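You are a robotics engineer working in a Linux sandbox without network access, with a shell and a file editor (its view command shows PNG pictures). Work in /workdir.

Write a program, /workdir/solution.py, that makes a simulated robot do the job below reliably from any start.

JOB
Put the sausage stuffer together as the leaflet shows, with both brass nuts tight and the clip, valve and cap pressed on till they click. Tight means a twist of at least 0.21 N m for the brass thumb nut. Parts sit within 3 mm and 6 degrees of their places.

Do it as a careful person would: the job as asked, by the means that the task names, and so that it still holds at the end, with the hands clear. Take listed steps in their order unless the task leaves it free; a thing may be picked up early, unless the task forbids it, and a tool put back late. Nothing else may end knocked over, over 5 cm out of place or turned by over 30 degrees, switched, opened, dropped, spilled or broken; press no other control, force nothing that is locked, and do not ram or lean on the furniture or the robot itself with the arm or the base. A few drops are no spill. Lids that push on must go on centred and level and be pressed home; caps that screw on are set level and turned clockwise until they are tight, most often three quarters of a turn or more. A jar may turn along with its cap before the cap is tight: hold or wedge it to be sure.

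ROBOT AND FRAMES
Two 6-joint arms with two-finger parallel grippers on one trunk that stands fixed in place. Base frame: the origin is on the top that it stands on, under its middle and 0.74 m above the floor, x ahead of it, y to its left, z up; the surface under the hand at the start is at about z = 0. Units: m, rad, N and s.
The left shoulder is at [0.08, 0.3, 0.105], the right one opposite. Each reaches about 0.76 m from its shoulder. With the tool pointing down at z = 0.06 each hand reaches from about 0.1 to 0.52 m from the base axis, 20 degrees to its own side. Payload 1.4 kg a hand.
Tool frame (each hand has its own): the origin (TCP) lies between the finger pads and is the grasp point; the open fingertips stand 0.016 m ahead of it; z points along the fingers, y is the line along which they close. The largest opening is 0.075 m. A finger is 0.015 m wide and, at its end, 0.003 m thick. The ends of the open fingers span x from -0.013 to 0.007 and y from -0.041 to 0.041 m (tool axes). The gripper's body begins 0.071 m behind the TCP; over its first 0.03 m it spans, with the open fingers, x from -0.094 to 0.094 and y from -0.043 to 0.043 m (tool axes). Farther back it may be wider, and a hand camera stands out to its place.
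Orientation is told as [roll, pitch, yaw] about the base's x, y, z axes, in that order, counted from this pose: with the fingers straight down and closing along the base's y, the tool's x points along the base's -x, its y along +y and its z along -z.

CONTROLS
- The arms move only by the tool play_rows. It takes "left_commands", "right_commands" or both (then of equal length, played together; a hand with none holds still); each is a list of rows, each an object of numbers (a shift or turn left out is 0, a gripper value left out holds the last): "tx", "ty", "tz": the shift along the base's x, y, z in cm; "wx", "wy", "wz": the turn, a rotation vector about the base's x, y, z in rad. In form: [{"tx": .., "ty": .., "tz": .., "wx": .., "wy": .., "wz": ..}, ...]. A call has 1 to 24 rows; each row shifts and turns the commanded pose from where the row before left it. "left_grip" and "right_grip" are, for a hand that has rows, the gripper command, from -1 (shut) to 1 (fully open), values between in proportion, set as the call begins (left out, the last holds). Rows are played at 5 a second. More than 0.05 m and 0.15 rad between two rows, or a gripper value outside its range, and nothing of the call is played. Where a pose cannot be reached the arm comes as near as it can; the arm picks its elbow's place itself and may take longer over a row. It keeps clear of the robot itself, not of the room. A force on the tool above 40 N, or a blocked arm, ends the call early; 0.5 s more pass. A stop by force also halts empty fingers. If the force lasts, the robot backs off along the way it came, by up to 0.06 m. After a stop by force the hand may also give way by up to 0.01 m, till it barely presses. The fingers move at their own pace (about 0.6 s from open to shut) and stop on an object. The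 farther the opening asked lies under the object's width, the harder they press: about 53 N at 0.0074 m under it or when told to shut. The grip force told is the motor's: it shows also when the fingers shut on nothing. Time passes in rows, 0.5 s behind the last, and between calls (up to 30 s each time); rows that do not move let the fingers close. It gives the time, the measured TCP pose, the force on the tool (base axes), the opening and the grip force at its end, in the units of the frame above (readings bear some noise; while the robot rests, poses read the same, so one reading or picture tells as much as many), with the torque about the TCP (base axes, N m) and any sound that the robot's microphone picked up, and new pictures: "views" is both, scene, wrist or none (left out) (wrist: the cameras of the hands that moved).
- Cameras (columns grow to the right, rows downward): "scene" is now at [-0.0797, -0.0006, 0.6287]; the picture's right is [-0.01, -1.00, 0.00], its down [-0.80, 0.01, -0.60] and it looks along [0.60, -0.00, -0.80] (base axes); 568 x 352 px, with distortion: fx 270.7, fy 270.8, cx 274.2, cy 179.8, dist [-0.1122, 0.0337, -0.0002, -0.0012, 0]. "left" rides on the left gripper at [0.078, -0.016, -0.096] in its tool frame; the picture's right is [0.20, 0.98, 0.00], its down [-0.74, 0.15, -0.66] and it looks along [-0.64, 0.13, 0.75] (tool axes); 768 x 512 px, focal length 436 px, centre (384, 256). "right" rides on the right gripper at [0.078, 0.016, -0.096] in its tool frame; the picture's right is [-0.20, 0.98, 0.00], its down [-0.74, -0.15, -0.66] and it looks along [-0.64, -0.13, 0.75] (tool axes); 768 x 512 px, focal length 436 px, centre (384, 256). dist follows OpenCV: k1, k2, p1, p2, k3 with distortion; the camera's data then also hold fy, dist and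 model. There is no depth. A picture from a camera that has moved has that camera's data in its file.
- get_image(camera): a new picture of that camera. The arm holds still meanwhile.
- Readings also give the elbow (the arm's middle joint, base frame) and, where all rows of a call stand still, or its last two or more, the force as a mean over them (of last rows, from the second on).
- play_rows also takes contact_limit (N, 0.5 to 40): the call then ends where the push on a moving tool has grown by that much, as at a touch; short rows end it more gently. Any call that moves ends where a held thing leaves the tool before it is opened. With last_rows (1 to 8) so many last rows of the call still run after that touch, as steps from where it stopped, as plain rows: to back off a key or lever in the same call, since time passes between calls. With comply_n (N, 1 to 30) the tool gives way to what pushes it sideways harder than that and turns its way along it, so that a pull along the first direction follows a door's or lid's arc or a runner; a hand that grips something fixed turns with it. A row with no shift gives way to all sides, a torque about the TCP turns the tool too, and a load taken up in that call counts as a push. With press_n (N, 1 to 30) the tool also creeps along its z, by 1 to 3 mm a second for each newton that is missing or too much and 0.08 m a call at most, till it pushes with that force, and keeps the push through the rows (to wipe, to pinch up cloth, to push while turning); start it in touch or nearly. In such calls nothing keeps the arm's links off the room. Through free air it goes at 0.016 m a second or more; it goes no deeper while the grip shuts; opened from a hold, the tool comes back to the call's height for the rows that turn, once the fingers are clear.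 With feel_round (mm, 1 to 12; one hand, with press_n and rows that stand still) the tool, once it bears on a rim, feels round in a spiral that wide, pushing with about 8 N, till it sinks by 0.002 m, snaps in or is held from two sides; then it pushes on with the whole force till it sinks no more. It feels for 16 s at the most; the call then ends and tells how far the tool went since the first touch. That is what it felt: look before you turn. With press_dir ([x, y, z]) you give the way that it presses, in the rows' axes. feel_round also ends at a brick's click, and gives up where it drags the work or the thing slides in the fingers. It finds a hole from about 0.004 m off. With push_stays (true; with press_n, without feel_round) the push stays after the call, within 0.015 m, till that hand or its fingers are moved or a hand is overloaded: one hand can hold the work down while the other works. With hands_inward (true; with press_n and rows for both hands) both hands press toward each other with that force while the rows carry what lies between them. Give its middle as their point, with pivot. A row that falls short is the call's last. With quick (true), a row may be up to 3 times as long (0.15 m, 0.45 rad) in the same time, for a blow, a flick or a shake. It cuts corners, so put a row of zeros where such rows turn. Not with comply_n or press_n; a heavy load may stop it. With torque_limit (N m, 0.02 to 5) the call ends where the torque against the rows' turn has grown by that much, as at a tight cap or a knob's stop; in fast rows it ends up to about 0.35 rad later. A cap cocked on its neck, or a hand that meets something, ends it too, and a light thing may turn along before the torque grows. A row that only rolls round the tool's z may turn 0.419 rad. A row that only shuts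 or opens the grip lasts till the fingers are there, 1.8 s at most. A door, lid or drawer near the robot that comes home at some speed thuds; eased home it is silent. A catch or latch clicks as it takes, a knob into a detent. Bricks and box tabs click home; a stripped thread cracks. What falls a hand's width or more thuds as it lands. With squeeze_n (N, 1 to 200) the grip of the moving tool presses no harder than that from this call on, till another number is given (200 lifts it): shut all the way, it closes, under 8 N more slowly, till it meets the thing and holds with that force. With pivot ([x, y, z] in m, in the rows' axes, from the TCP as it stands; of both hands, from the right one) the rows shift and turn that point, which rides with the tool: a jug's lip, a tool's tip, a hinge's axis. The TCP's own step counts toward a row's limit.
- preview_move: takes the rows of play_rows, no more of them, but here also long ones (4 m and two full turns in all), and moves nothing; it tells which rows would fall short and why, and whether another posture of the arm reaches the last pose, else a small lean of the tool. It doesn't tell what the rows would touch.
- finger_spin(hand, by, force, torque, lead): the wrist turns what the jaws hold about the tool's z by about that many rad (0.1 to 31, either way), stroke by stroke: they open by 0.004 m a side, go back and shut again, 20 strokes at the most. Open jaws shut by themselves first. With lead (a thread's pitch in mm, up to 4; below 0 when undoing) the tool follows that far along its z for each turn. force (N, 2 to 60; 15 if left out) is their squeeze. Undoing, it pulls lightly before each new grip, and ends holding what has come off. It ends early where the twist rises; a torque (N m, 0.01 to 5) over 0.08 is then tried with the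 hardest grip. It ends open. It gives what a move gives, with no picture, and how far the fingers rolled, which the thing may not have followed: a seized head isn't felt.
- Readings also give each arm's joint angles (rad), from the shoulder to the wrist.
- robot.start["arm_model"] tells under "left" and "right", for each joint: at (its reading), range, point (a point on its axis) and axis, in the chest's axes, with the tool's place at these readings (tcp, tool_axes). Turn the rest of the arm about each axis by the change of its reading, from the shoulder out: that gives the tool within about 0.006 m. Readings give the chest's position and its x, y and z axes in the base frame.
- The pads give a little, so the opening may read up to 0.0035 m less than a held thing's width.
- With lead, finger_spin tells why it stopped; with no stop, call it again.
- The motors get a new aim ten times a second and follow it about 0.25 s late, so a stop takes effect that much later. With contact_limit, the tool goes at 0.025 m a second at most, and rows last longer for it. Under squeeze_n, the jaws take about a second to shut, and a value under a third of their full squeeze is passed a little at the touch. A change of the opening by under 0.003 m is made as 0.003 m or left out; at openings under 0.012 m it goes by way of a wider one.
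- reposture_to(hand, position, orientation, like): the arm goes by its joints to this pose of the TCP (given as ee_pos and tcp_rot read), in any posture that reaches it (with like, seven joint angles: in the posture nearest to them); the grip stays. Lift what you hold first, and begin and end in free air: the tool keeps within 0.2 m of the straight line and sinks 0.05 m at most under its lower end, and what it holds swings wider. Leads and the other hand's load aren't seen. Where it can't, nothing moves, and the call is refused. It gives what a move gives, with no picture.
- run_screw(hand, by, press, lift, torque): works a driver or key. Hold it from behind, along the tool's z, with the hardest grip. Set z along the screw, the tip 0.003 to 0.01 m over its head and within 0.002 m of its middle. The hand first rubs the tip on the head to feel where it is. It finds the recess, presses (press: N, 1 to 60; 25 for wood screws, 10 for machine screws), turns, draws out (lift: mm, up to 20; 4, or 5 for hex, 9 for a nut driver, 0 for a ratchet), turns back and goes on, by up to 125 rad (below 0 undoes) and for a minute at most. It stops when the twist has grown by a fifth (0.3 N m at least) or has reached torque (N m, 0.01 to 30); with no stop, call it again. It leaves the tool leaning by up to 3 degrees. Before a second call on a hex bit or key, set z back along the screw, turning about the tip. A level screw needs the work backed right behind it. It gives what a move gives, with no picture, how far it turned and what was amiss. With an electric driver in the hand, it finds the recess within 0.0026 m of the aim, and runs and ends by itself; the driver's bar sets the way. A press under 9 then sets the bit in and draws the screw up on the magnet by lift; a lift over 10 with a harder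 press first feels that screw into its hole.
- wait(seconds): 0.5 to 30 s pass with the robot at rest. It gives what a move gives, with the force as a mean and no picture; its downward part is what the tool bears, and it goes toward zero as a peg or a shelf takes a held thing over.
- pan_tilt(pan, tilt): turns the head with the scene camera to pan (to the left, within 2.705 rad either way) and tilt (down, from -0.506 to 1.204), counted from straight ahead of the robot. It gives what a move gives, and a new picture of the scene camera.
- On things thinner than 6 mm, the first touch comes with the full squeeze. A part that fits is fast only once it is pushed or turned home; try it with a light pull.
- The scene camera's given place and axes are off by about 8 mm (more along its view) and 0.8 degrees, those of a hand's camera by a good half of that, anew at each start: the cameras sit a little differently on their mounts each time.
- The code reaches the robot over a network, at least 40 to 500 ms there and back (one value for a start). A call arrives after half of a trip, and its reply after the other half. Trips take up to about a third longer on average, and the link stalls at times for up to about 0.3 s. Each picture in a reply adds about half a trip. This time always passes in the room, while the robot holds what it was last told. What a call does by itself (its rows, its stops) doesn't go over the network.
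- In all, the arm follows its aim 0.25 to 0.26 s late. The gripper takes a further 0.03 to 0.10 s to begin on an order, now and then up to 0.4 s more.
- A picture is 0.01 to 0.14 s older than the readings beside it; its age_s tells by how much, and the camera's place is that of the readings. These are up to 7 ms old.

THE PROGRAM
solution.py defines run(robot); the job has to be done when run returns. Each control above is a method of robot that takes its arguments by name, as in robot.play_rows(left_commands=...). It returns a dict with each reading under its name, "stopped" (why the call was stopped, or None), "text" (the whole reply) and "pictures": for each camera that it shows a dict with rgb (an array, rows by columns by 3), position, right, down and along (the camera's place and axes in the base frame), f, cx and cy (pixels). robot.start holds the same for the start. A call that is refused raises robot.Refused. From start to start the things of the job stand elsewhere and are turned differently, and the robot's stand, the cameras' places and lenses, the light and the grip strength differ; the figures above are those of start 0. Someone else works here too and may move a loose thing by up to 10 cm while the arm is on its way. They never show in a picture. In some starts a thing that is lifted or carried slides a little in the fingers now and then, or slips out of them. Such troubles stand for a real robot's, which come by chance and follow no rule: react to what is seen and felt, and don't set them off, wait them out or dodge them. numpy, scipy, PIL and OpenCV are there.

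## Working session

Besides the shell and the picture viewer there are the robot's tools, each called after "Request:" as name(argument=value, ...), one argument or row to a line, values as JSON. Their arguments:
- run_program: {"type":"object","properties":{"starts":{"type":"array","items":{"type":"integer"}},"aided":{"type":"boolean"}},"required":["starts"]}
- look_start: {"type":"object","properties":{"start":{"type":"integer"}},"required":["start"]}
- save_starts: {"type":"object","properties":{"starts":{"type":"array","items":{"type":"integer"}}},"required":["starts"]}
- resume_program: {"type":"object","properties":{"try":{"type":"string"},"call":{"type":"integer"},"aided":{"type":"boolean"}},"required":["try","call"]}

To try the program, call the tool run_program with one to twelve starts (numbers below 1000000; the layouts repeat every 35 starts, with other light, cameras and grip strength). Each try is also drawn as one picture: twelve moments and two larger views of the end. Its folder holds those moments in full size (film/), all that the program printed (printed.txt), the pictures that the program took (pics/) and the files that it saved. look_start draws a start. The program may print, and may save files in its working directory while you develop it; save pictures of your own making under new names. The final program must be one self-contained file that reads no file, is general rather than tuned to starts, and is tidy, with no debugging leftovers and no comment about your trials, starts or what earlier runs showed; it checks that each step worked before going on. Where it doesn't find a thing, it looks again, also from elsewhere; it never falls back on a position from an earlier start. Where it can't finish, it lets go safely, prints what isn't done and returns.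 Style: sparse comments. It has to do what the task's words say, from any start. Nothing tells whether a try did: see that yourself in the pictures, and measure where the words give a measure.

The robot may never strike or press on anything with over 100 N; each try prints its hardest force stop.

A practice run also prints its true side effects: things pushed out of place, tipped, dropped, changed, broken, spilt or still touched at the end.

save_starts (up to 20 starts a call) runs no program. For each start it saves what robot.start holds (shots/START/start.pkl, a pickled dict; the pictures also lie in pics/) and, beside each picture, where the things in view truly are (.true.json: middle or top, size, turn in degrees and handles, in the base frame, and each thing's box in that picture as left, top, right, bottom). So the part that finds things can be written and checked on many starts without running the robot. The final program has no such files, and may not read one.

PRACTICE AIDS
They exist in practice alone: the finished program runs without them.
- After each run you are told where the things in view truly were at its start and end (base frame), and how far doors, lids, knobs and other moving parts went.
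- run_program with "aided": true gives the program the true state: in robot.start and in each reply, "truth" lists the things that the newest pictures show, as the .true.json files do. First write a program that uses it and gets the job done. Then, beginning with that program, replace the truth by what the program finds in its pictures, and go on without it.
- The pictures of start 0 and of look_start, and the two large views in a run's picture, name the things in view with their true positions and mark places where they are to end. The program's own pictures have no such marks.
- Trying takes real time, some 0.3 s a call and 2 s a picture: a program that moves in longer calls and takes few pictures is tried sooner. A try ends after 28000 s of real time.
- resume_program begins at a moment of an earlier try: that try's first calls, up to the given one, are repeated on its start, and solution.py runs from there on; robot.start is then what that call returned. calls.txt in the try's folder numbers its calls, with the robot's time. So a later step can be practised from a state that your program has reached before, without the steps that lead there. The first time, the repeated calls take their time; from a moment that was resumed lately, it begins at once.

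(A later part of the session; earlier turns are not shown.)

```bash
cd /workdir && cat build.py; wc -l src/*.py; cat src/n_job.py | head -330
```

```text
#!/usr/bin/env python3
"""build.py final | build.py [truth=1] [stop=NAME] [skip=a,b] [state=FILE] [extra=FILE]"""
import sys,glob,re,base64,zlib
src=''.join(open(f).read() for f in sorted(glob.glob('/workdir/src/*.py')))
if sys.argv[1:]==['final']:
    src=re.sub(r'^ *note\(.*\)\n','',src,flags=re.M)
    assert 'note(' not in src
else:
    cfg=dict(a.split('=',1) for a in sys.argv[1:])
    if 'skip' in cfg: cfg['skip']=cfg['skip'].split(',')
    if 'state' in cfg:
        f,=glob.glob(cfg['state']); print('resume at call',int(re.search(r'state_(\d+)',f).group(1)),f)
        cfg['state']=base64.b64encode(zlib.compress(open(f,'rb').read())).decode()
    t=open('/workdir/dev/truth.py').read(); t=t[:t.index('def show')]
    src+='\n\nCONFIG=%r\n'%cfg+t+open('/workdir/dev/hooks.py').read()
    if 'extra' in cfg: src+=open(cfg['extra']).read()
compile(src,'solution.py','exec'); open('/workdir/solution.py','w').write(src)
   241 src/a_geometry.py
   153 src/b_shapes.py
   118 src/d_arm.py
   159 src/e_filter.py
   381 src/f_vision.py
   195 src/g_motion.py
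   336 src/h_world.py
   265 src/i_find.py
   367 src/j_plan.py
    91 src/k_steps.py
   500 src/m_handle.py
   281 src/n_job.py
  3087 total


# ---------------------------------------------------------------- the job

ATTEMPTS = 20


def overlook(world, data=None, leniency=0):
    """Checks with the head's camera what has been moved, and looks for the big things."""
    picture = Picture(data or world.call('get_image', camera='scene')['pictures']['scene'])
    world.head.balance(picture)
    for body in world.known:
        if world.vacated(picture, world.head, body):
            world.lose(body)
    scan(world, picture, world.head, leniency)


def look_about(world, arm, *focus, leniency=0):
    found = world.look(arm, *focus)
    for body in set(focus) - found:
        world.lose(body)
    scan(world, world.latest, arm.camera, leniency, found)


def visit(world, marks, distance, **wishes):
    """Shows some marks to the camera of the nearer arm, or else of the other one; gives that arm."""
    def effort(arm):
        return norm(marks.mean(0) - shoulder(arm.side)) + 0.1 * (norm(arm.angles - PARKED) < 0.2)

    for arm in sorted(world.arms, key=effort):
        park(world, world.other(arm))
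        if go_and_see(world, arm, marks, distance, **wishes):
            return arm
    return None


def likeliest_spot(world):
    """Where on the table, of all that has not been seen well, a missing part most likely lies."""
    frame, leaflet = world['frame'], world['leaflet']
    x, y = GROUND[..., 0], GROUND[..., 1] - world.midline
    likely = np.exp(-((x - 0.37) / 0.3) ** 4 - (y / 0.45) ** 4) * (x > 0.07) * (world.relief < TALL_HEIGHT)
    for side in (1, -1):
        likely[norm((GROUND - shoulder(side))[..., :2]) < 0.07] = 0
    for body, middle, size in ((frame, (0, -0.045), (0.09, 0.105)), (leaflet, (0, 0.15), (0.18, 0.15))):
        if body.known:
            likely[(abs(apply(inv(body.T), GROUND)[..., :2] - middle) < size).all(-1)] *= 0.03
    interest = ndimage.gaussian_filter(world.unseen * likely, 5) * (likely > 0.04)
    for body in world.bodies:
        bumps = [weight * np.exp(-(norm(GROUND - spot) / 0.06) ** 2) for spot, weight in body.glimpses
                 if not body.known and not any(other.covers(spot) for other in world.known)]
        interest += np.max([0 * likely, *bumps], 0) * np.sqrt(likely)
    for spot, _ in world.searched:
        interest *= 1 - 0.7 * np.exp(-(norm(GROUND - spot) / 0.09) ** 2)
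    return GROUND.reshape(-1, 3)[interest.argmax()]


def search(world, leniency):
    dropped = any(body.step.tried and not body.known for body in world.parts[1:])
    at_work = dropped and world['frame'].known and len(world.searched) % 4 == 0
    spot = apply(world['frame'].T, 0.1 * EZ) if at_work else likeliest_spot(world)
    before = [sight for place, sight in world.searched if norm(place - spot) < 0.1]
    arm = visit(world, spot + 0.06 * ALL_ROUND[::3, 0], 0.3, unlike=before[-2:])
    note('search', spot, arm and arm.name)
    if arm:
        look_about(world, arm, leniency=leniency)
    world.searched.append((spot, spot - arm.camera.T[:3, 3] if arm else -EZ))


def inspect(world, body, leniency=0):
    """Looks at a body from another side, to make plain where and how it lies."""
    body.inspections += 1
    arm = visit(world, marks_of(body), max(0.16 + body.shape.mesh.radius, world.floor + 0.1),
                unlike=body.sights[-4:], subject=body)
    note('inspect', body.kind, arm and arm.name)
    if arm:
        look_about(world, arm, body, leniency=leniency)


def explore(world, wanted, views):
    """Looks about until the wanted bodies have been found and all finds have been confirmed."""
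    for count in range(views):
        doubtful = [body for body in world.known if body.doubtful and body.inspections < 3]
        missing, leniency = not all(body.known for body in wanted), np.clip(count / 10 - 1.5, 0, 1)
        if missing and (not doubtful or count < 8 or count % 3 == 0):
            search(world, leniency)
        elif doubtful:
            inspect(world, min(doubtful, key=lambda body: min(norm(body.middle - a.T[:3, 3]) for a in world.arms)),
                    leniency)
        else:
            break


def anchor(world, arm):
    """Shows the frame to an arm's camera, which tells how far the arm is from its readings."""
    frame, tried = world['frame'], []
    park(world, world.other(arm))
    while frame.known and len(tried) < 4 and go_and_see(world, arm, marks_of(frame), 0.33, unlike=tried, subject=frame):
        tried.append(frame.middle - arm.camera.T[:3, 3])
        if world.measure(world.picture(arm), arm.camera, frame, False):
            look_about(world, arm)
            return


def first_look(world, pictures):
    for arm in world.arms:
        world.find_mount(arm, pictures[arm.name])
    overlook(world, pictures['scene'])


def survey(world):
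    """Finds the frame, ties both arms to it and looks for the parts."""
    for arm in world.arms:
        park(world, arm)
    overlook(world)
    explore(world, [world['frame']], 0 if world['frame'].known else 12)
    for arm in world.arms:
        anchor(world, arm)
    explore(world, world.parts, 45)
    return True


def cramped(world, arm):
    hand = arm.T[None], arm.width, arm.load
    return world.clearance(arm, *hand)[0] < 0.01 or world.altitude(*hand)[0] < 0.02


def set_aside(world, arm):
    """Puts the held part on the table, as gently as the hold on it allows."""
    body = arm.held
    if body.step.engaged:
        withdraw(arm, body.step)
    if cramped(world, arm):
        arm.retreat(shifted(arm.T, lift_for(world, body)), 0.005, **GENTLY)
    flat = resting_poses(body.shape, free_spots(world, body), body.shape.rests)
    flat = flat if body.kind in HOLDERS else np.r_[flat, [body.origin]]
    tilted = np.array([way for T in flat for way in ways_to_leave(body, T)])
    put_down(world, arm, flat, tilted, shifted(tilted, 0.015 * EZ), shifted(tilted, 0.04 * EZ))


def clear_hands(world):
    """Leaves both hands empty and off the work, whatever went wrong."""
    for arm in world.arms:
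        body, step = arm.held, arm.held and arm.held.step
        if body and arm.empty:
            world.lose(body)
            arm.held = None
        elif body and (step.clicked or step.captive):
            let_go(world, arm, step.parent)
        elif body:
            set_aside(world, arm)
        if cramped(world, arm):
            arm.retreat(backed(arm.T, 0.03), **GENTLY)


def insert(world, arm, step):
    """Seats the held part; a round one is tried from other sides before it is given up."""
    for again in (True, True, False):
        try:
            return Insertion(world, arm, step).run()
        except Trouble:
            note('TROUBLE in hand', __import__('sys').exc_info()[1])
            if not (again and step.body.shape.round and arm.held) or arm.empty or step.engaged:
                raise


def carry_out(world, step, move, nudge):
    arm = move.hold.arm
    if nudge:
        grasp(world, move.body, move.hold, 0 * EZ)
    else:
        pick(world, move.body, move.hold)
    if move.stopover is None:
        return insert(world, arm, step) and step.body.kind != 'nut'
    put_down(world, arm, move.stopover)
    step.stopovers += 1
    if step.stopovers > 2:
        world.dare()
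    return False


def advance(world, step):
    """Makes one move toward a step; gives whether the step is done."""
    if step.clicked:
        step.lock()
        return True
    overlook(world)
    explore(world, world.parts, 6)
    explore(world, (step.parent, step.body), 30)
    for body in (step.parent, step.body):
        if not body.known:
            raise Trouble(f'the {body.kind} is nowhere to be seen')
    if step.body.kind == 'nut' and step.engaged:
        return Screwing(world, step).run()
    if step.tried and step.seated() and not step.clicks:
        step.body.put(step.body.guess(), 0, step.parent)
        return True
    nudge = plan_nudge(world, step.body, step.seat) if step.engaged else None
    move = nudge or plan_move(world, step.body, step.seat, step.rise)
    if move is None:
        if world.daring > 2 * MM:
            world.lose(step.body)
        world.dare()
        raise Trouble(f'there is no way to take the {step.name}')
    note('move', move.body.kind, move.hold.arm.name, move.stopover is not None, 'rough' * move.hold.site.rough)
    tool = move.body.T @ move.hold.tool
    try:
        return carry_out(world, step, move, nudge)
    except Trouble:
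        world.mishaps.append(tool)
        raise


def persist(world, task, *subject):
    """Goes on with a task, from empty hands and through setbacks, until it says that it is done."""
    setback = None
    for _ in range(ATTEMPTS):
        try:
            clear_hands(world)
            if task(world, *subject):
                return
        except (Trouble, np.linalg.LinAlgError) as trouble:
            note('TROUBLE', trouble)
            setback = trouble
            if isinstance(trouble, Missing):
                world.lose(trouble.body)
            for body in (step.body for step in subject):
                body.sights, body.inspections = body.sights[-1:], 0
    raise Trouble(setback or 'the part would not stay on its seat')


def do_step(world, step):
    world.step, world.daring, step.body.fitted = step, 0, False
    persist(world, advance, step)
    step.body.fitted = True


def sight_valve(world):
    """Finds how far the piston was turned or lifted while the valve was pressed in."""
    piston, valve, tried, found = world['piston'], world['valve'], [], set()
    piston.fitted = False
    piston.loosen(piston.upright_spread((0.2, 0.2, 0.7), (0.4, 0.4, 8)))
    while len(tried) < 3 and not {piston, valve} <= found:
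        arm = visit(world, marks_of(valve), 0.18, unlike=tried, subject=valve)
        if arm is None:
            break
        found |= world.look(arm, piston, valve)
        tried.append(valve.middle - arm.camera.T[:3, 3])
    note('piston', piston.step.error())
    if len(tried) == 3 and piston not in found:
        world.lose(piston)
    return True


def stand_back(world):
    for arm in world.arms:
        park(world, arm)
    return True


def assemble(world, steps):
    first_look(world, world.robot.start['pictures'])
    persist(world, survey)
    piston = world['piston']
    for step in steps:
        do_step(world, step)
        if step.parent is piston:
            persist(world, sight_valve)
            do_step(world, piston.step)


def run(robot):
    world = World(robot)
    steps = leaflet_steps(world)
    try:
        assemble(world, steps)
    except Trouble as trouble:
        print(f'Not done, as {trouble}:', ', '.join(step.name for step in steps if not step.body.fitted))
    try:
        persist(world, stand_back)
    except Trouble as trouble:
        print(f'The hands could not be cleared, as {trouble}')
```

Request:
run_program(
  starts=[471,475,476,479,480,481,482,484,486,487,488,489],
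)

```text
start 471: the program ran to its end; ended at 2154 s after 1252 calls; force stops 0; side effects: none; picture: runs/047_start471/film.png
truly, at the start (base frame, m): stuffer frame middle [0.409, 0.252, 0.086], turned -95.0 degrees; drip pan middle [0.225, 0.29, 0.007], turned -31.0 degrees; filled barrel middle [0.338, 0.427, 0.048], turned 114.0 degrees; stuffing horn middle [0.195, 0.436, 0.012], turned -95.0 degrees; piston middle [0.467, 0.586, 0.018], turned -139.0 degrees; gear yoke middle [0.17, 0.088, 0.023], turned 180.0 degrees; toothed rod middle [0.45, 0.101, 0.075], turned -93.0 degrees; crank middle [0.189, -0.053, 0.01], turned 4.0 degrees; horn clip middle [0.143, 0.525, 0.009], turned 157.0 degrees; air valve middle [0.35, 0.046, 0.007], turned -157.0 degrees; brass thumb nut middle [0.553, -0.066, 0.009], turned -174.0 degrees; brass thumb nut middle [0.302, 0.119, 0.009], turned -21.0 degrees; rod cap middle [0.291, 0.061, 0.011], turned -151.0 degrees; drying arm middle [0.398, -0.297, 0.019], turned -90.0 degrees; drying arm middle [0.438, -0.297, 0.019], turned -90.0 degrees; drying arm middle [0.358, -0.297, 0.019], turned -90.0 degrees
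truly, at the end (base frame, m): stuffer frame middle [0.409, 0.252, 0.086], turned -95.0 degrees; drip pan middle [0.34, 0.258, 0.022], turned -95.0 degrees; filled barrel middle [0.448, 0.248, 0.063], turned -97.0 degrees; stuffing horn middle [0.367, 0.258, 0.037], turned -97.0 degrees; piston middle [0.454, 0.248, 0.106], turned -96.0 degrees; gear yoke middle [0.431, 0.25, 0.168], turned -95.0 degrees; toothed rod middle [0.453, 0.248, 0.165], turned -96.0 degrees; crank middle [0.373, 0.204, 0.17], turned -95.0 degrees; horn clip middle [0.406, 0.253, 0.056], turned 84.0 degrees; air valve middle [0.452, 0.223, 0.111], turned -114.0 degrees; brass thumb nut middle [0.447, 0.178, 0.164], turned -170.0 degrees; brass thumb nut middle [0.46, 0.318, 0.164], turned -7.0 degrees; rod cap middle [0.453, 0.248, 0.23], turned 157.0 degrees; rack beam middle [0.378, -0.423, 0.013], turned -90.0 degrees; drying arm middle [0.318, -0.297, 0.019], turned -90.0 degrees; drying arm middle [0.278, -0.297, 0.019], turned -90.0 degrees

start 475: the program ran to its end; ended at 3144 s after 1664 calls; force stops 0; side effects: none; picture: runs/047_start475/film.png
truly, at the start (base frame, m): stuffer frame middle [0.359, 0.041, 0.086], turned -90.0 degrees; drip pan middle [0.179, 0.371, 0.007], turned -172.0 degrees; filled barrel middle [0.418, 0.229, 0.048], turned -166.0 degrees; stuffing horn middle [0.168, 0.232, 0.012], turned -127.0 degrees; piston middle [0.461, 0.389, 0.018], turned -101.0 degrees; gear yoke middle [0.246, -0.187, 0.023], turned 3.0 degrees; toothed rod middle [0.455, -0.104, 0.075], turned -93.0 degrees; crank middle [0.223, -0.329, 0.01], turned -74.0 degrees; horn clip middle [0.192, 0.101, 0.009], turned 104.0 degrees; air valve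 middle [0.518, -0.393, 0.007], turned -59.0 degrees; brass thumb nut middle [0.503, -0.083, 0.013], turned 103.0 degrees; brass thumb nut middle [0.378, -0.344, 0.009], turned 32.0 degrees; rod cap middle [0.265, -0.102, 0.011], turned -163.0 degrees; parts board middle [0.45, -0.209, 0.017], turned -93.0 degrees; drying arm middle [0.398, -0.497, 0.019], turned -90.0 degrees; drying arm middle [0.438, -0.497, 0.019], turned -90.0 degrees
truly, at the end (base frame, m): stuffer frame middle [0.36, 0.041, 0.086], turned -90.0 degrees; drip pan middle [0.29, 0.04, 0.022], turned 90.0 degrees; filled barrel middle [0.398, 0.04, 0.063], turned -89.0 degrees; stuffing horn middle [0.317, 0.04, 0.037], turned -89.0 degrees; piston middle [0.405, 0.041, 0.106], turned -87.0 degrees; gear yoke middle [0.382, 0.041, 0.168], turned -91.0 degrees; toothed rod middle [0.405, 0.041, 0.165], turned -21.0 degrees; crank middle [0.327, -0.01, 0.17], turned -90.0 degrees; horn clip middle [0.357, 0.04, 0.056], turned 91.0 degrees; air valve middle [0.406, 0.016, 0.111], turned -132.0 degrees; brass thumb nut middle [0.404, -0.03, 0.164], turned 130.0 degrees; brass thumb nut middle [0.405, 0.11, 0.164], turned 100.0 degrees; rod cap middle [0.405, 0.041, 0.23], turned 128.0 degrees; drying arm middle [0.278, -0.497, 0.019], turned -90.0 degrees; drying arm middle [0.318, -0.497, 0.019], turned -90.0 degrees; drying arm middle [0.358, -0.497, 0.019], turned -90.0 degrees

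start 476: the program ran to its end; ended at 2056 s after 1179 calls; force stops 0; side effects: none; picture: runs/047_start476/film.png
truly, at the start (base frame, m): stuffer frame middle [0.39, -0.039, 0.086], turned -93.0 degrees; drip pan middle [0.189, 0.052, 0.007], turned -9.0 degrees; filled barrel middle [0.442, 0.129, 0.048], turned 115.0 degrees; stuffing horn middle [0.274, 0.183, 0.012], turned -57.0 degrees; piston middle [0.186, 0.294, 0.018], turned 118.0 degrees; gear yoke middle [0.258, -0.312, 0.023], turned 30.0 degrees; toothed rod middle [0.414, -0.258, 0.075], turned -85.0 degrees; crank middle [0.234, -0.453, 0.01], turned 167.0 degrees; horn clip middle [0.458, 0.238, 0.009], turned -46.0 degrees; air valve middle [0.482, -0.16, 0.007], turned 172.0 degrees; brass thumb nut middle [0.321, -0.185, 0.009], turned -178.0 degrees; brass thumb nut middle [0.66, -0.35, 0.009], turned -107.0 degrees; rod cap middle [0.205, -0.177, 0.011], turned 107.0 degrees; parts board middle [0.424, -0.362, 0.017], turned -85.0 degrees; broccoli rabe bundle middle [0.393, 0.455, 0.026], turned 50.0 degrees; broccoli rabe bundle middle [0.323, 0.455, 0.026], turned -20.0 degrees
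truly, at the end (base frame, m): stuffer frame middle [0.39, -0.039, 0.086], turned -93.0 degrees; drip pan middle [0.32, -0.036, 0.022], turned 88.0 degrees; filled barrel middle [0.429, -0.041, 0.063], turned -93.0 degrees; stuffing horn middle [0.348, -0.037, 0.037], turned -93.0 degrees; piston middle [0.435, -0.041, 0.106], turned -92.0 degrees; gear yoke middle [0.411, -0.041, 0.168], turned -93.0 degrees; toothed rod middle [0.435, -0.041, 0.165], turned 12.0 degrees; crank middle [0.355, -0.089, 0.17], turned -93.0 degrees; horn clip middle [0.387, -0.039, 0.056], turned -93.0 degrees; air valve middle [0.434, -0.066, 0.111], turned -148.0 degrees; brass thumb nut middle [0.438, 0.029, 0.164], turned -171.0 degrees; brass thumb nut middle [0.432, -0.111, 0.164], turned -172.0 degrees; rod cap middle [0.435, -0.041, 0.23], turned 133.0 degrees; broccoli rabe bundle middle [0.323, 0.455, 0.026], turned -20.0 degrees; broccoli rabe bundle middle [0.253, 0.455, 0.026], turned -90.0 degrees; broccoli rabe bundle middle [0.393, 0.455, 0.026], turned 50.0 degrees

start 479: the program ran to its end; ended at 2256 s after 1606 calls; force stops 0; side effects: none; picture: runs/047_start479/film.png
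truly, at the start (base frame, m): stuffer frame middle [0.338, 0.142, 0.086], turned -93.0 degrees; drip pan middle [0.122, 0.423, 0.007], turned 170.0 degrees; filled barrel middle [0.358, 0.327, 0.048], turned -140.0 degrees; stuffing horn middle [0.232, 0.37, 0.012], turned -115.0 degrees; piston middle [0.567, 0.486, 0.018], turned 84.0 degrees; gear yoke middle [0.279, -0.079, 0.023], turned 52.0 degrees; toothed rod middle [0.438, -0.02, 0.075], turned -90.0 degrees; crank middle [0.232, -0.249, 0.01], turned 71.0 degrees; horn clip middle [0.201, 0.503, 0.009], turned 162.0 degrees; air valve middle [0.489, -0.132, 0.007], turned -10.0 degrees; brass thumb nut middle [0.449, -0.244, 0.019], turned -23.0 degrees; brass thumb nut middle [0.356, -0.228, 0.009], turned -75.0 degrees; rod cap middle [0.532, -0.153, 0.011], turned -76.0 degrees; drying arm middle [0.398, -0.397, 0.019], turned -90.0 degrees; drying arm middle [0.438, -0.397, 0.019], turned -90.0 degrees; drying arm middle [0.358, -0.397, 0.019], turned -90.0 degrees
truly, at the end (base frame, m): stuffer frame middle [0.338, 0.142, 0.086], turned -93.0 degrees; drip pan middle [0.268, 0.146, 0.022], turned 87.0 degrees; filled barrel middle [0.377, 0.139, 0.063], turned -93.0 degrees; stuffing horn middle [0.296, 0.143, 0.037], turned -93.0 degrees; piston middle [0.385, 0.139, 0.106], turned -88.0 degrees; gear yoke middle [0.279, -0.079, 0.023], turned 52.0 degrees; toothed rod middle [0.438, -0.02, 0.075], turned -90.0 degrees; crank middle [0.232, -0.249, 0.01], turned 71.0 degrees; horn clip middle [0.336, 0.141, 0.056], turned 90.0 degrees; air valve middle [0.385, 0.115, 0.111], turned -159.0 degrees; brass thumb nut middle [0.449, -0.244, 0.019], turned -23.0 degrees; brass thumb nut middle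 [0.356, -0.228, 0.009], turned -75.0 degrees; rod cap middle [0.532, -0.153, 0.011], turned -76.0 degrees; drying arm middle [0.278, -0.397, 0.019], turned -90.0 degrees; drying arm middle [0.318, -0.397, 0.019], turned -90.0 degrees; drying arm middle [0.358, -0.397, 0.019], turned -90.0 degrees
Not done, as the part would not stay on its seat: piston, yoke, first nut, second nut, rod, cap, crank

start 480: the program ran to its end; ended at 7752 s after 4703 calls; force stops 0; side effects: none; picture: runs/047_start480/film.png
truly, at the start (base frame, m): stuffer frame middle [0.381, 0.058, 0.086], turned -96.0 degrees; drip pan middle [0.199, 0.116, 0.007], turned -46.0 degrees; filled barrel middle [0.354, 0.411, 0.048], turned -13.0 degrees; stuffing horn middle [0.334, 0.234, 0.012], turned -107.0 degrees; piston middle [0.585, 0.37, 0.018], turned 133.0 degrees; gear yoke middle [0.228, -0.183, 0.023], turned 21.0 degrees; toothed rod middle [0.438, -0.12, 0.075], turned -90.0 degrees; crank middle [0.216, -0.345, 0.01], turned -22.0 degrees; horn clip middle [0.453, 0.254, 0.009], turned -161.0 degrees; air valve middle [0.395, -0.346, 0.007], turned 86.0 degrees; brass thumb nut middle [0.448, -0.35, 0.019], turned 137.0 degrees; brass thumb nut middle [0.512, -0.228, 0.009], turned -173.0 degrees; rod cap middle [0.229, -0.077, 0.011], turned -13.0 degrees; parts board middle [0.438, -0.225, 0.017], turned -90.0 degrees; drying arm middle [0.398, -0.497, 0.019], turned -90.0 degrees; drying arm middle [0.438, -0.497, 0.019], turned -90.0 degrees
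truly, at the end (base frame, m): stuffer frame middle [0.381, 0.058, 0.086], turned -96.0 degrees; drip pan middle [0.305, 0.019, 0.028], turned -100.0 degrees; filled barrel middle [0.312, 0.096, 0.07], turned 174.0 degrees; stuffing horn middle [0.334, 0.234, 0.012], turned -107.0 degrees; piston middle [0.585, 0.37, 0.018], turned 133.0 degrees; gear yoke middle [0.228, -0.183, 0.023], turned 21.0 degrees; toothed rod middle [0.438, -0.12, 0.075], turned -90.0 degrees; crank middle [0.216, -0.345, 0.01], turned -22.0 degrees; horn clip middle [0.453, 0.254, 0.009], turned -161.0 degrees; air valve middle [0.395, -0.346, 0.007], turned 86.0 degrees; brass thumb nut middle [0.448, -0.35, 0.019], turned 137.0 degrees; brass thumb nut middle [0.512, -0.228, 0.009], turned -173.0 degrees; rod cap middle [0.229, -0.077, 0.011], turned -13.0 degrees; drying arm middle [0.278, -0.497, 0.019], turned -90.0 degrees; drying arm middle [0.318, -0.497, 0.019], turned -90.0 degrees; drying arm middle [0.358, -0.497, 0.019], turned -90.0 degrees
Not done, as the barrel is nowhere to be seen: barrel, horn, clip, piston, valve, yoke, first nut, second nut, rod, cap, crank

start 481: the program ran to its end; ended at 3125 s after 1788 calls; force stops 0; side effects: none; picture: runs/047_start481/film.png
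truly, at the start (base frame, m): stuffer frame middle [0.344, 0.244, 0.086], turned -86.0 degrees; drip pan middle [0.283, 0.596, 0.007], turned 105.0 degrees; filled barrel middle [0.431, 0.406, 0.048], turned -88.0 degrees; stuffing horn middle [0.212, 0.483, 0.012], turned -114.0 degrees; piston middle [0.471, 0.599, 0.018], turned -173.0 degrees; gear yoke middle [0.189, 0.048, 0.023], turned -15.0 degrees; toothed rod middle [0.414, 0.064, 0.075], turned -99.0 degrees; crank middle [0.132, -0.094, 0.01], turned 37.0 degrees; air valve middle [0.52, 0.265, 0.007], turned 42.0 degrees; brass thumb nut middle [0.529, -0.036, 0.009], turned -11.0 degrees; brass thumb nut middle [0.362, 0.062, 0.014], turned -96.0 degrees; rod cap middle [0.398, -0.129, 0.021], turned 51.0 degrees; drying arm middle [0.398, -0.297, 0.019], turned -90.0 degrees; drying arm middle [0.438, -0.297, 0.019], turned -90.0 degrees; drying arm middle [0.358, -0.297, 0.019], turned -90.0 degrees; dowel rest middle [0.378, -0.297, 0.009], turned -90.0 degrees
truly, at the end (base frame, m): stuffer frame middle [0.344, 0.244, 0.086], turned -86.0 degrees; drip pan middle [0.275, 0.239, 0.022], turned 94.0 degrees; filled barrel middle [0.383, 0.246, 0.063], turned -87.0 degrees; stuffing horn middle [0.302, 0.243, 0.037], turned -87.0 degrees; piston middle [0.389, 0.247, 0.106], turned -87.0 degrees; gear yoke middle [0.365, 0.246, 0.167], turned -86.0 degrees; toothed rod middle [0.389, 0.247, 0.165], turned -72.0 degrees; crank middle [0.315, 0.192, 0.17], turned -87.0 degrees; horn clip middle [0.342, 0.245, 0.056], turned 93.0 degrees; air valve middle [0.391, 0.222, 0.111], turned -151.0 degrees; brass thumb nut middle [0.394, 0.177, 0.164], turned -5.0 degrees; brass thumb nut middle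 [0.385, 0.317, 0.164], turned 91.0 degrees; rod cap middle [0.389, 0.247, 0.23], turned 140.0 degrees; cross foot middle [0.328, -0.49, 0.015], turned 0.0 degrees; rack beam middle [0.378, -0.423, 0.013], turned -90.0 degrees; drying arm middle [0.318, -0.297, 0.019], turned -90.0 degrees

start 482: the program ran to its end; ended at 2165 s after 1190 calls; force stops 0; side effects: none; picture: runs/047_start482/film.png
truly, at the start (base frame, m): stuffer frame middle [0.247, 0.057, 0.086], turned -166.0 degrees; drip pan middle [0.316, 0.35, 0.007], turned 145.0 degrees; filled barrel middle [0.442, 0.054, 0.048], turned -26.0 degrees; stuffing horn middle [0.316, 0.267, 0.012], turned -84.0 degrees; piston middle [0.477, 0.308, 0.018], turned -142.0 degrees; gear yoke middle [0.183, -0.184, 0.023], turned 100.0 degrees; toothed rod middle [0.427, -0.188, 0.075], turned -86.0 degrees; crank middle [0.219, -0.359, 0.01], turned 8.0 degrees; horn clip middle [0.463, 0.213, 0.009], turned 138.0 degrees; air valve middle [0.548, -0.307, 0.007], turned -7.0 degrees; brass thumb nut middle [0.451, -0.234, 0.019], turned -67.0 degrees; brass thumb nut middle [0.559, -0.244, 0.009], turned -96.0 degrees; rod cap middle [0.512, -0.205, 0.011], turned -80.0 degrees; parts board middle [0.434, -0.293, 0.017], turned -86.0 degrees; broccoli rabe bundle middle [0.393, 0.505, 0.026], turned 50.0 degrees; drying arm middle [0.398, -0.547, 0.019], turned -90.0 degrees
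truly, at the end (base frame, m): stuffer frame middle [0.247, 0.057, 0.086], turned -166.0 degrees; drip pan middle [0.23, 0.124, 0.022], turned -166.0 degrees; filled barrel middle [0.256, 0.019, 0.063], turned -165.0 degrees; stuffing horn middle [0.235, 0.098, 0.037], turned -164.0 degrees; piston middle [0.258, 0.012, 0.106], turned -164.0 degrees; gear yoke middle [0.252, 0.035, 0.168], turned -166.0 degrees; toothed rod middle [0.257, 0.012, 0.165], turned -91.0 degrees; crank middle [0.189, 0.075, 0.17], turned -166.0 degrees; horn clip middle [0.245, 0.059, 0.056], turned 16.0 degrees; air valve middle [0.234, 0.005, 0.111], turned 131.0 degrees; brass thumb nut middle [0.19, -0.004, 0.164], turned -65.0 degrees; brass thumb nut middle [0.326, 0.031, 0.164], turned -116.0 degrees; rod cap middle [0.257, 0.012, 0.23], turned 34.0 degrees; broccoli rabe bundle middle [0.323, 0.505, 0.026], turned -20.0 degrees; broccoli rabe bundle middle [0.253, 0.505, 0.026], turned -90.0 degrees; broccoli rabe bundle middle [0.393, 0.505, 0.026], turned 50.0 degrees

start 484: the program ran to its end; ended at 2440 s after 1340 calls; force stops 0; side effects: none; picture: runs/047_start484/film.png
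truly, at the start (base frame, m): stuffer frame middle [0.382, 0.166, 0.086], turned -90.0 degrees; drip pan middle [0.304, 0.335, 0.007], turned 39.0 degrees; filled barrel middle [0.443, 0.354, 0.048], turned -23.0 degrees; stuffing horn middle [0.312, 0.47, 0.012], turned -99.0 degrees; piston middle [0.499, 0.486, 0.018], turned -135.0 degrees; gear yoke middle [0.273, -0.038, 0.023], turned -90.0 degrees; toothed rod middle [0.444, -0.044, 0.075], turned -103.0 degrees; crank middle [0.131, -0.164, 0.01], turned -82.0 degrees; horn clip middle [0.229, 0.556, 0.009], turned 19.0 degrees; air valve middle [0.457, 0.016, 0.007], turned 171.0 degrees; brass thumb nut middle [0.174, 0.1, 0.009], turned 83.0 degrees; brass thumb nut middle [0.564, -0.081, 0.009], turned 81.0 degrees; rod cap middle [0.357, 0.032, 0.011], turned 157.0 degrees; drying arm middle [0.398, -0.397, 0.019], turned -90.0 degrees; drying arm middle [0.438, -0.397, 0.019], turned -90.0 degrees; drying arm middle [0.358, -0.397, 0.019], turned -90.0 degrees
truly, at the end (base frame, m): stuffer frame middle [0.382, 0.166, 0.086], turned -90.0 degrees; drip pan middle [0.312, 0.167, 0.022], turned -90.0 degrees; filled barrel middle [0.421, 0.167, 0.063], turned -89.0 degrees; stuffing horn middle [0.339, 0.165, 0.037], turned -88.0 degrees; piston middle [0.427, 0.166, 0.106], turned -88.0 degrees; gear yoke middle [0.404, 0.166, 0.168], turned -90.0 degrees; toothed rod middle [0.427, 0.166, 0.165], turned -91.0 degrees; crank middle [0.35, 0.115, 0.17], turned -91.0 degrees; horn clip middle [0.379, 0.166, 0.056], turned -89.0 degrees; air valve middle [0.428, 0.142, 0.111], turned 59.0 degrees; brass thumb nut middle [0.428, 0.236, 0.164], turned -171.0 degrees; brass thumb nut middle [0.427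, 0.096, 0.164], turned 76.0 degrees; rod cap middle [0.427, 0.166, 0.23], turned -173.0 degrees; drying arm middle [0.318, -0.397, 0.019], turned -90.0 degrees; drying arm middle [0.278, -0.397, 0.019], turned -90.0 degrees; drying arm middle [0.358, -0.397, 0.019], turned -90.0 degrees

start 486: the program ran to its end; ended at 2605 s after 1476 calls; force stops 0; side effects: none; picture: runs/047_start486/film.png
truly, at the start (base frame, m): stuffer frame middle [0.409, 0.006, 0.086], turned -93.0 degrees; drip pan middle [0.436, 0.381, 0.007], turned 139.0 degrees; filled barrel middle [0.44, 0.174, 0.048], turned -56.0 degrees; stuffing horn middle [0.267, 0.29, 0.012], turned -87.0 degrees; piston middle [0.6, 0.323, 0.018], turned -82.0 degrees; gear yoke middle [0.27, -0.182, 0.023], turned 157.0 degrees; toothed rod middle [0.434, -0.18, 0.075], turned -92.0 degrees; crank middle [0.174, -0.351, 0.01], turned -97.0 degrees; horn clip middle [0.486, 0.283, 0.009], turned -143.0 degrees; air valve middle [0.238, -0.315, 0.007], turned -176.0 degrees; brass thumb nut middle [0.37, -0.329, 0.014], turned -89.0 degrees; brass thumb nut middle [0.505, -0.369, 0.009], turned 165.0 degrees; rod cap middle [0.537, -0.302, 0.011], turned 159.0 degrees; parts board middle [0.43, -0.285, 0.017], turned -92.0 degrees; broccoli rabe bundle middle [0.393, 0.505, 0.026], turned 50.0 degrees; drying arm middle [0.398, -0.547, 0.019], turned -90.0 degrees
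truly, at the end (base frame, m): stuffer frame middle [0.409, 0.006, 0.086], turned -93.0 degrees; drip pan middle [0.339, 0.009, 0.022], turned 87.0 degrees; filled barrel middle [0.448, 0.004, 0.063], turned -92.0 degrees; stuffing horn middle [0.367, 0.007, 0.037], turned -92.0 degrees; piston middle [0.454, 0.004, 0.106], turned -92.0 degrees; gear yoke middle [0.432, 0.005, 0.168], turned -93.0 degrees; toothed rod middle [0.454, 0.004, 0.165], turned -154.0 degrees; crank middle [0.376, -0.044, 0.17], turned -93.0 degrees; horn clip middle [0.406, 0.006, 0.056], turned -91.0 degrees; air valve middle [0.454, -0.021, 0.111], turned -143.0 degrees; brass thumb nut middle [0.451, -0.066, 0.164], turned 145.0 degrees; brass thumb nut middle [0.458, 0.074, 0.164], turned 141.0 degrees; rod cap middle [0.454, 0.004, 0.23], turned -140.0 degrees; broccoli rabe bundle middle [0.323, 0.505, 0.026], turned -20.0 degrees; broccoli rabe bundle middle [0.253, 0.505, 0.026], turned -90.0 degrees; broccoli rabe bundle middle [0.393, 0.505, 0.026], turned 50.0 degrees

start 487: the program ran to its end; ended at 2114 s after 1272 calls; force stops 0; side effects: none; picture: runs/047_start487/film.png
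truly, at the start (base frame, m): stuffer frame middle [0.396, -0.057, 0.086], turned -87.0 degrees; drip pan middle [0.256, 0.132, 0.007], turned -65.0 degrees; filled barrel middle [0.219, 0.012, 0.048], turned 6.0 degrees; stuffing horn middle [0.414, 0.092, 0.012], turned -119.0 degrees; piston middle [0.478, 0.266, 0.018], turned -36.0 degrees; gear yoke middle [0.118, -0.136, 0.023], turned 159.0 degrees; toothed rod middle [0.438, -0.22, 0.075], turned -90.0 degrees; horn clip middle [0.499, 0.118, 0.009], turned -83.0 degrees; air valve middle [0.347, -0.431, 0.007], turned -62.0 degrees; brass thumb nut middle [0.406, -0.38, 0.019], turned -61.0 degrees; brass thumb nut middle [0.247, -0.293, 0.009], turned 73.0 degrees; rod cap middle [0.578, -0.334, 0.011], turned 166.0 degrees; parts board middle [0.438, -0.325, 0.017], turned -90.0 degrees; broccoli rabe bundle middle [0.393, 0.455, 0.026], turned 50.0 degrees; broccoli rabe bundle middle [0.323, 0.455, 0.026], turned -20.0 degrees; serving board middle [0.323, 0.525, 0.006], turned -90.0 degrees
truly, at the end (base frame, m): stuffer frame middle [0.396, -0.057, 0.086], turned -87.0 degrees; drip pan middle [0.327, -0.06, 0.022], turned -87.0 degrees; filled barrel middle [0.434, -0.055, 0.063], turned -88.0 degrees; stuffing horn middle [0.353, -0.057, 0.037], turned -88.0 degrees; piston middle [0.441, -0.055, 0.106], turned -87.0 degrees; gear yoke middle [0.418, -0.055, 0.167], turned -88.0 degrees; toothed rod middle [0.44, -0.055, 0.165], turned -26.0 degrees; crank middle [0.366, -0.108, 0.17], turned -88.0 degrees; horn clip middle [0.393, -0.056, 0.056], turned -88.0 degrees; air valve middle [0.442, -0.079, 0.111], turned 142.0 degrees; brass thumb nut middle [0.437, 0.015, 0.164], turned -28.0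 degrees; brass thumb nut middle [0.444, -0.125, 0.164], turned 150.0 degrees; rod cap middle [0.44, -0.055, 0.23], turned 159.0 degrees; broccoli rabe bundle middle [0.253, 0.455, 0.026], turned -90.0 degrees; broccoli rabe bundle middle [0.323, 0.455, 0.026], turned -20.0 degrees; broccoli rabe bundle middle [0.393, 0.455, 0.026], turned 50.0 degrees

start 488: the program ran to its end; ended at 1891 s after 1091 calls; force stops 0; side effects: none; picture: runs/047_start488/film.png
truly, at the start (base frame, m): stuffer frame middle [0.387, 0.032, 0.086], turned -89.0 degrees; drip pan middle [0.188, 0.333, 0.007], turned 122.0 degrees; filled barrel middle [0.184, 0.163, 0.048], turned 6.0 degrees; stuffing horn middle [0.3, 0.301, 0.012], turned -84.0 degrees; piston middle [0.418, 0.297, 0.018], turned -13.0 degrees; gear yoke middle [0.168, -0.155, 0.023], turned -160.0 degrees; toothed rod middle [0.438, -0.12, 0.075], turned -90.0 degrees; crank middle [0.305, -0.309, 0.01], turned 161.0 degrees; horn clip middle [0.593, 0.396, 0.009], turned 98.0 degrees; air valve middle [0.386, -0.295, 0.007], turned -42.0 degrees; brass thumb nut middle [0.593, -0.169, 0.009], turned -52.0 degrees; brass thumb nut middle [0.315, -0.206, 0.009], turned 50.0 degrees; rod cap middle [0.499, -0.174, 0.011], turned 144.0 degrees; parts board middle [0.438, -0.225, 0.017], turned -90.0 degrees; drying arm middle [0.398, -0.497, 0.019], turned -90.0 degrees; drying arm middle [0.438, -0.497, 0.019], turned -90.0 degrees
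truly, at the end (base frame, m): stuffer frame middle [0.387, 0.032, 0.086], turned -89.0 degrees; drip pan middle [0.317, 0.031, 0.022], turned 92.0 degrees; filled barrel middle [0.426, 0.033, 0.063], turned -89.0 degrees; stuffing horn middle [0.345, 0.033, 0.037], turned -89.0 degrees; piston middle [0.433, 0.034, 0.106], turned -87.0 degrees; gear yoke middle [0.409, 0.034, 0.167], turned -89.0 degrees; toothed rod middle [0.432, 0.035, 0.165], turned -143.0 degrees; crank middle [0.357, -0.018, 0.17], turned -89.0 degrees; horn clip middle [0.384, 0.033, 0.056], turned 91.0 degrees; air valve middle [0.434, 0.01, 0.111], turned -91.0 degrees; brass thumb nut middle [0.434, -0.037, 0.164], turned -127.0 degrees; brass thumb nut middle [0.43, 0.103, 0.164], turned 83.0 degrees; rod cap middle [0.432, 0.035, 0.23], turned 160.0 degrees; drying arm middle [0.278, -0.497, 0.019], turned -90.0 degrees; drying arm middle [0.318, -0.497, 0.019], turned -90.0 degrees; drying arm middle [0.358, -0.497, 0.019], turned -90.0 degrees

start 489: the program ran to its end; ended at 2689 s after 1593 calls; force stops 0; side effects: none; picture: runs/047_start489/film.png
truly, at the start (base frame, m): stuffer frame middle [0.34, 0.174, 0.086], turned -82.0 degrees; drip pan middle [0.29, 0.345, 0.007], turned 81.0 degrees; filled barrel middle [0.443, 0.387, 0.048], turned -112.0 degrees; stuffing horn middle [0.191, 0.369, 0.012], turned -66.0 degrees; gear yoke middle [0.159, -0.039, 0.023], turned 40.0 degrees; toothed rod middle [0.438, -0.02, 0.075], turned -90.0 degrees; crank middle [0.176, -0.233, 0.01], turned 178.0 degrees; horn clip middle [0.477, 0.476, 0.009], turned 174.0 degrees; air valve middle [0.346, 0.032, 0.007], turned 3.0 degrees; brass thumb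 nut middle [0.542, -0.109, 0.009], turned 98.0 degrees; brass thumb nut middle [0.559, -0.297, 0.009], turned 158.0 degrees; rod cap middle [0.569, -0.245, 0.011], turned -107.0 degrees; drying arm middle [0.398, -0.397, 0.019], turned -90.0 degrees; drying arm middle [0.438, -0.397, 0.019], turned -90.0 degrees; drying arm middle [0.358, -0.397, 0.019], turned -90.0 degrees; dowel rest middle [0.378, -0.397, 0.009], turned -90.0 degrees
truly, at the end (base frame, m): stuffer frame middle [0.34, 0.174, 0.086], turned -82.0 degrees; drip pan middle [0.27, 0.165, 0.022], turned -83.0 degrees; filled barrel middle [0.379, 0.179, 0.063], turned -82.0 degrees; stuffing horn middle [0.298, 0.166, 0.037], turned -81.0 degrees; piston middle [0.385, 0.18, 0.106], turned -80.0 degrees; gear yoke middle [0.361, 0.177, 0.168], turned -82.0 degrees; toothed rod middle [0.385, 0.18, 0.165], turned -67.0 degrees; crank middle [0.315, 0.12, 0.17], turned -83.0 degrees; horn clip middle [0.338, 0.172, 0.056], turned 98.0 degrees; air valve middle [0.389, 0.156, 0.111], turned -171.0 degrees; brass thumb nut middle [0.375, 0.249, 0.164], turned 6.0 degrees; brass thumb nut middle [0.394, 0.11, 0.164], turned 164.0 degrees; rod cap middle [0.385, 0.18, 0.23], turned -39.0 degrees; drying arm middle [0.318, -0.397, 0.019], turned -90.0 degrees; drying arm middle [0.278, -0.397, 0.019], turned -90.0 degrees; drying arm middle [0.358, -0.397, 0.019], turned -90.0 degrees
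```

```bash
cd /workdir && ls runs/047_start479 runs/047_start480; wc -l runs/047_start479/calls.txt; head -c 1500 runs/047_start479/calls.txt; cat src/k_steps.py; cat dev/runs.py | head -80
```

```text
runs/047_start479:
calls.txt
film
film.png
pics
printed.txt
solution.py

runs/047_start480:
calls.txt
film
film.png
pics
printed.txt
solution.py
1606 runs/047_start479/calls.txt
1 9.9 s play_rows
2 10.0 s preview_move
3 13.4 s play_rows
4 14.2 s reposture_to
5 15.8 s play_rows
6 15.9 s preview_move
7 19.3 s play_rows
8 20.0 s reposture_to
9 21.6 s play_rows
10 21.7 s get_image
11 22.4 s preview_move
12 27.1 s play_rows
13 27.9 s reposture_to
14 29.5 s play_rows
15 29.6 s get_image
16 30.8 s preview_move
17 36.2 s play_rows
18 38.7 s play_rows
19 39.5 s reposture_to
20 41.7 s play_rows
21 41.8 s get_image
22 42.5 s get_image
23 46.4 s preview_move
24 50.6 s play_rows
25 51.4 s reposture_to
26 53.0 s play_rows
27 53.1 s preview_move
28 57.1 s play_rows
29 57.9 s reposture_to
30 59.5 s play_rows
31 59.5 s get_image
32 60.2 s get_image
33 66.4 s preview_move
34 68.2 s play_rows
35 69.0 s reposture_to
36 70.7 s play_rows
37 70.7 s get_image
38 87.1 s preview_move
39 90.5 s play_rows
40 91.3 s reposture_to
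41 92.9 s play_rows
42 93.0 s preview_move
43 95.2 s play_rows
44 96.0 s reposture_to
45 97.5 s play_rows
46 97.6 s get_image
47 106.2 s preview_move
48 107.8 s play_rows
49 108.6 s reposture_to
50 110.2 s play_rows
51 110.2 s get_image
52 121.8 s preview_move
53 123.7 s play_rows
54 124.5 s reposture_to
55 126.1 s play_rows
56 126.5 s preview_move
57 129.3 s play_rows
58 130.0 s reposture_to
59 131.6 s play_rows
60 131.7 s get_image
61 146.4 s preview_move
62 151.5 s play_rows
63 152.3 s reposture_to
64 154.2 s play_rows
65 154.3 s get_image
66 159.5 s preview_move
67 162.9 s play_rows
68 163.7 s reposture_to
69 165.3 s play_rows
70 165.4 s preview_move

# ---------------------------------------------------------------- the leaflet

class Step:
    """A part's seat on its parent, how far out of it the two first meet (mm) and the push that sends it home (N)."""

    def __init__(self, name, body, parent, seat, entry, push=0, way_out=EZ, clicks=False, aside=0, bearing=8,
                 askew=5.5):
        self.name, self.body, self.parent, self.push, self.clicks = name, body, parent, push, clicks
        self.local, self.entry, self.way_out = pose(np.multiply(seat, MM)), entry * MM, way_out
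        self.nose, self.tried, self.clicked = way_out * (body.shape.mesh.vertices @ way_out).min(), False, False
        self.forward, self.bearing, self.askew, self.stopovers, body.step = aside * MM, bearing, askew * DEG, 0, self

    @property
    def seat(self):
        return self.parent.T @ self.local

    @property
    def out(self):
        return self.parent.T[:3, :3] @ self.way_out

    @property
    def aside(self):
        """How far to the front the part is first aimed, where a step in the seat guides it back."""
        return -self.forward * self.seat[:3, 1]

    @property
    def rise(self):
        return self.out * (self.entry + 0.012)

    @property
    def height(self):
        return (self.body.T - self.seat)[:3, 3] @ self.out

    @property
    def turn(self):
        """Of the turns that leave the part alike, the one that it has on its seat."""
        alike = self.body.shape.alike
        return alike[np.einsum('nij,ij->n', alike[:, :3, :3], (inv(self.seat) @ self.body.T)[:3, :3]).argmax()]

    def error(self):
        """How far the part is from its seat, as a twist in the seat's axes."""
        twist = twist_between(self.seat, self.body.T @ inv(self.turn))
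        twist[5] *= not self.body.shape.round
        return twist

    @property
    def dip(self):
        return min(self.entry - 1.5 * MM, 4 * MM)

    @property
    def in_line(self):
        error = self.error() * (1, 0.4 if self.parent.kind == 'piston' else 1, 1, 1, 1, self.body.kind != 'piston')
        return norm(np.cross(error[:3], self.way_out)) < 5 * MM and norm(error[3:]) < 15 * DEG

    @property
    def engaged(self):
        return self.in_line and -6 * MM < self.height < self.entry - 0.6 * self.dip

    @property
    def captive(self):
        """Whether the part is far enough in to stay there when it is let go."""
        return self.engaged and (self.entry < 0.02 or self.height < self.entry - 0.01)

    def lock(self):
        """Takes in that the part has clicked onto its seat."""
        self.body.put(self.parent.guess() @ (self.local @ self.turn), spread(0.3, 0.7), self.parent)
        self.body.known = self.body.locked = True

    def seated(self):
        error = self.error()
        return (norm(np.cross(error[:3], self.way_out)) < 2.5 * MM and self.height < min(2.5 * MM, self.entry / 3)
                and norm(error[3:]) < self.askew)


def leaflet_steps(world):
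    frame, barrel, piston, yoke, rod = (world[kind] for kind in ('frame', 'barrel', 'piston', 'yoke', 'rod'))
    nuts = [body for body in world.bodies if body.kind == 'nut']
    return [Step('drip pan', world['pan'], frame, (0, -115, 14), 3.2, askew=2),
            Step('barrel', barrel, frame, (0, 0, 14), 12),
            Step('horn', world['horn'], barrel, (0, -46, 23.3), 34, aside=1.5, bearing=6),
            Step('clip', world['clip'], barrel, (0, -48.5, 32.2), 8.9, 32, clicks=True),
            Step('piston', piston, barrel, (0, 0, 73), 22, 12, askew=2),
            Step('valve', world['valve'], piston, VENT, 4.8, 32, clicks=True),
            Step('yoke', yoke, frame, (0, 0, 143.8), 27.2),
            Step('first nut', nuts[0], frame, (-70, 0, 153.6), 17.7),
            Step('second nut', nuts[1], frame, (70, 0, 153.6), 17.7),
            Step('rod', rod, yoke, (0, 0, -44.5), 89.5),
            Step('cap', world['cap'], rod, (0, 0, 119), 10.5, 32, clicks=True),
            Step('crank', world['crank'], yoke, (16, -43.9, 28.2), 24, way_out=-EY)]
exec(open('/workdir/dev/lib.py').read())
_h=open('/workdir/dev/hooks.py').read(); DEV={}
exec(_h[_h.index('def restore'):_h.index('_measure = World')])
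def rundir(n):
    if '.' in n: return '/workdir/runs/%03d_start%s'%(int(n.split('.')[0]),n.split('.')[1])
    return glob.glob('/workdir/runs/%s*'%n)[0]
class Run:
    class Refused(Exception): pass
    def __init__(s,n):
        s.d=rundir(n); s.log=pickle.load(open(s.d+'/log.pkl','rb')); s.k=0
        files=sorted(glob.glob(s.d+'/pics/*.png'),key=lambda f:int(os.path.basename(f).split('_')[0])); s.files={}
        by={}
        for f in files: by.setdefault(os.path.basename(f)[:-4].split('_')[1],[]).append((f,json.load(open(f[:-4]+'.json'))))
        for c,name,kw,r in s.log:
            for cam,p in r['pictures'].items():
                while by.get(cam):
                    f,j=by[cam].pop(0)
                    if abs(np.array(j['position'])-p['position']).max()<1e-6 and abs(np.array(j['along'])-p['along']).max()<1e-6: s.files[c,cam]=f; break
        s.byc={c:(name,kw,r) for c,name,kw,r in s.log}
        s.start=s.reply(0)
        if not s.start['pictures']: s.start['pictures']=pickle.load(open('/workdir/shots/0/start.pkl','rb'))['pictures']
        if os.path.exists(s.d+'/looks.pkl'): s.looks={l[0]:l for l in pickle.load(open(s.d+'/looks.pkl','rb'))}
    def reply(s,c):
        r=dict(s.byc[c][2]); r['pictures']={cam:dict(p,rgb=cv2.imread(s.files[c,cam])[...,::-1]) for cam,p in r['pictures'].items() if (c,cam) in s.files}; return r
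    def __getattr__(s,name):
        if name not in ('play_rows','get_image','pan_tilt','wait'): raise AttributeError(name)
        def call(**kw):
            s.k+=1; assert s.log[s.k][1]==name,(s.k,name); return s.reply(s.log[s.k][0])
        return call
    def world(s,c,after=True):
        """world, arm and picture of the look at call c"""
        _,name,focus,st0,st1,widths=s.looks[c]; w=World(s)
        restore(w,pickle.loads(pickle.dumps(dict(st1 if after else st0,P=st0['P'].astype(float)))))
        for a,x in zip(w.arms,widths): a.width=x
        arm=w.arms[name=='right']; pic=Picture(s.reply(c)['pictures'][name]); pic.table_tone=arm.camera.table_tone
        if not arm.held: pic.blank(pic.silhouette(hand_mesh(arm.gap_mm),inv(arm.camera.local)))
        w.focus=[w.bodies[i] for i in focus]
        return w,arm,pic
    def overlay(s,c,kinds=None,size=(700,470),full=False,plain=False,gain=1.3):
        w,arm,pic=s.world(c); V=inv(arm.camera.T)
        bs=[b for b in w.bodies if b.known and (b.kind in kinds if kinds else full or b in w.focus)]
        items=[(b.shape.mesh,V@b.T) for b in bs]; bl=w.blockers(arm.camera.T)
        box=(0,0,*pic.size) if full else None
        if not full:
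            px=Edges(pic,*items[0],[]).pixels if not kinds else np.concatenate([Edges(pic,m,T,[]).pixels for b,(m,T) in zip(bs,items) if b.kind==kinds[0]])
            if not kinds: px=Edges(pic,w.focus[0].shape.mesh,V@w.focus[0].T,[]).pixels
            box=(*(px.min(0)-25),*(px.max(0)+25)) if len(px) else None
        return show(pic,[] if plain else items,size,gain,False,bl,box)
def state(n,name='end',width=None):
    R=Run(n); w=World(R); restore(w,pickle.load(open(glob.glob(R.d+'/state_*%s.pkl'%name)[0],'rb')))
    c=int(os.path.basename(glob.glob(R.d+'/state_*%s.pkl'%name)[0]).split('_')[1])
    for k in range(c,-1,-1):
        if k in R.byc and 'left_width' in R.byc[k][2]: break
    for a in w.arms: a.width=R.byc[k][2][a.name+'_width']
    return R,w
```

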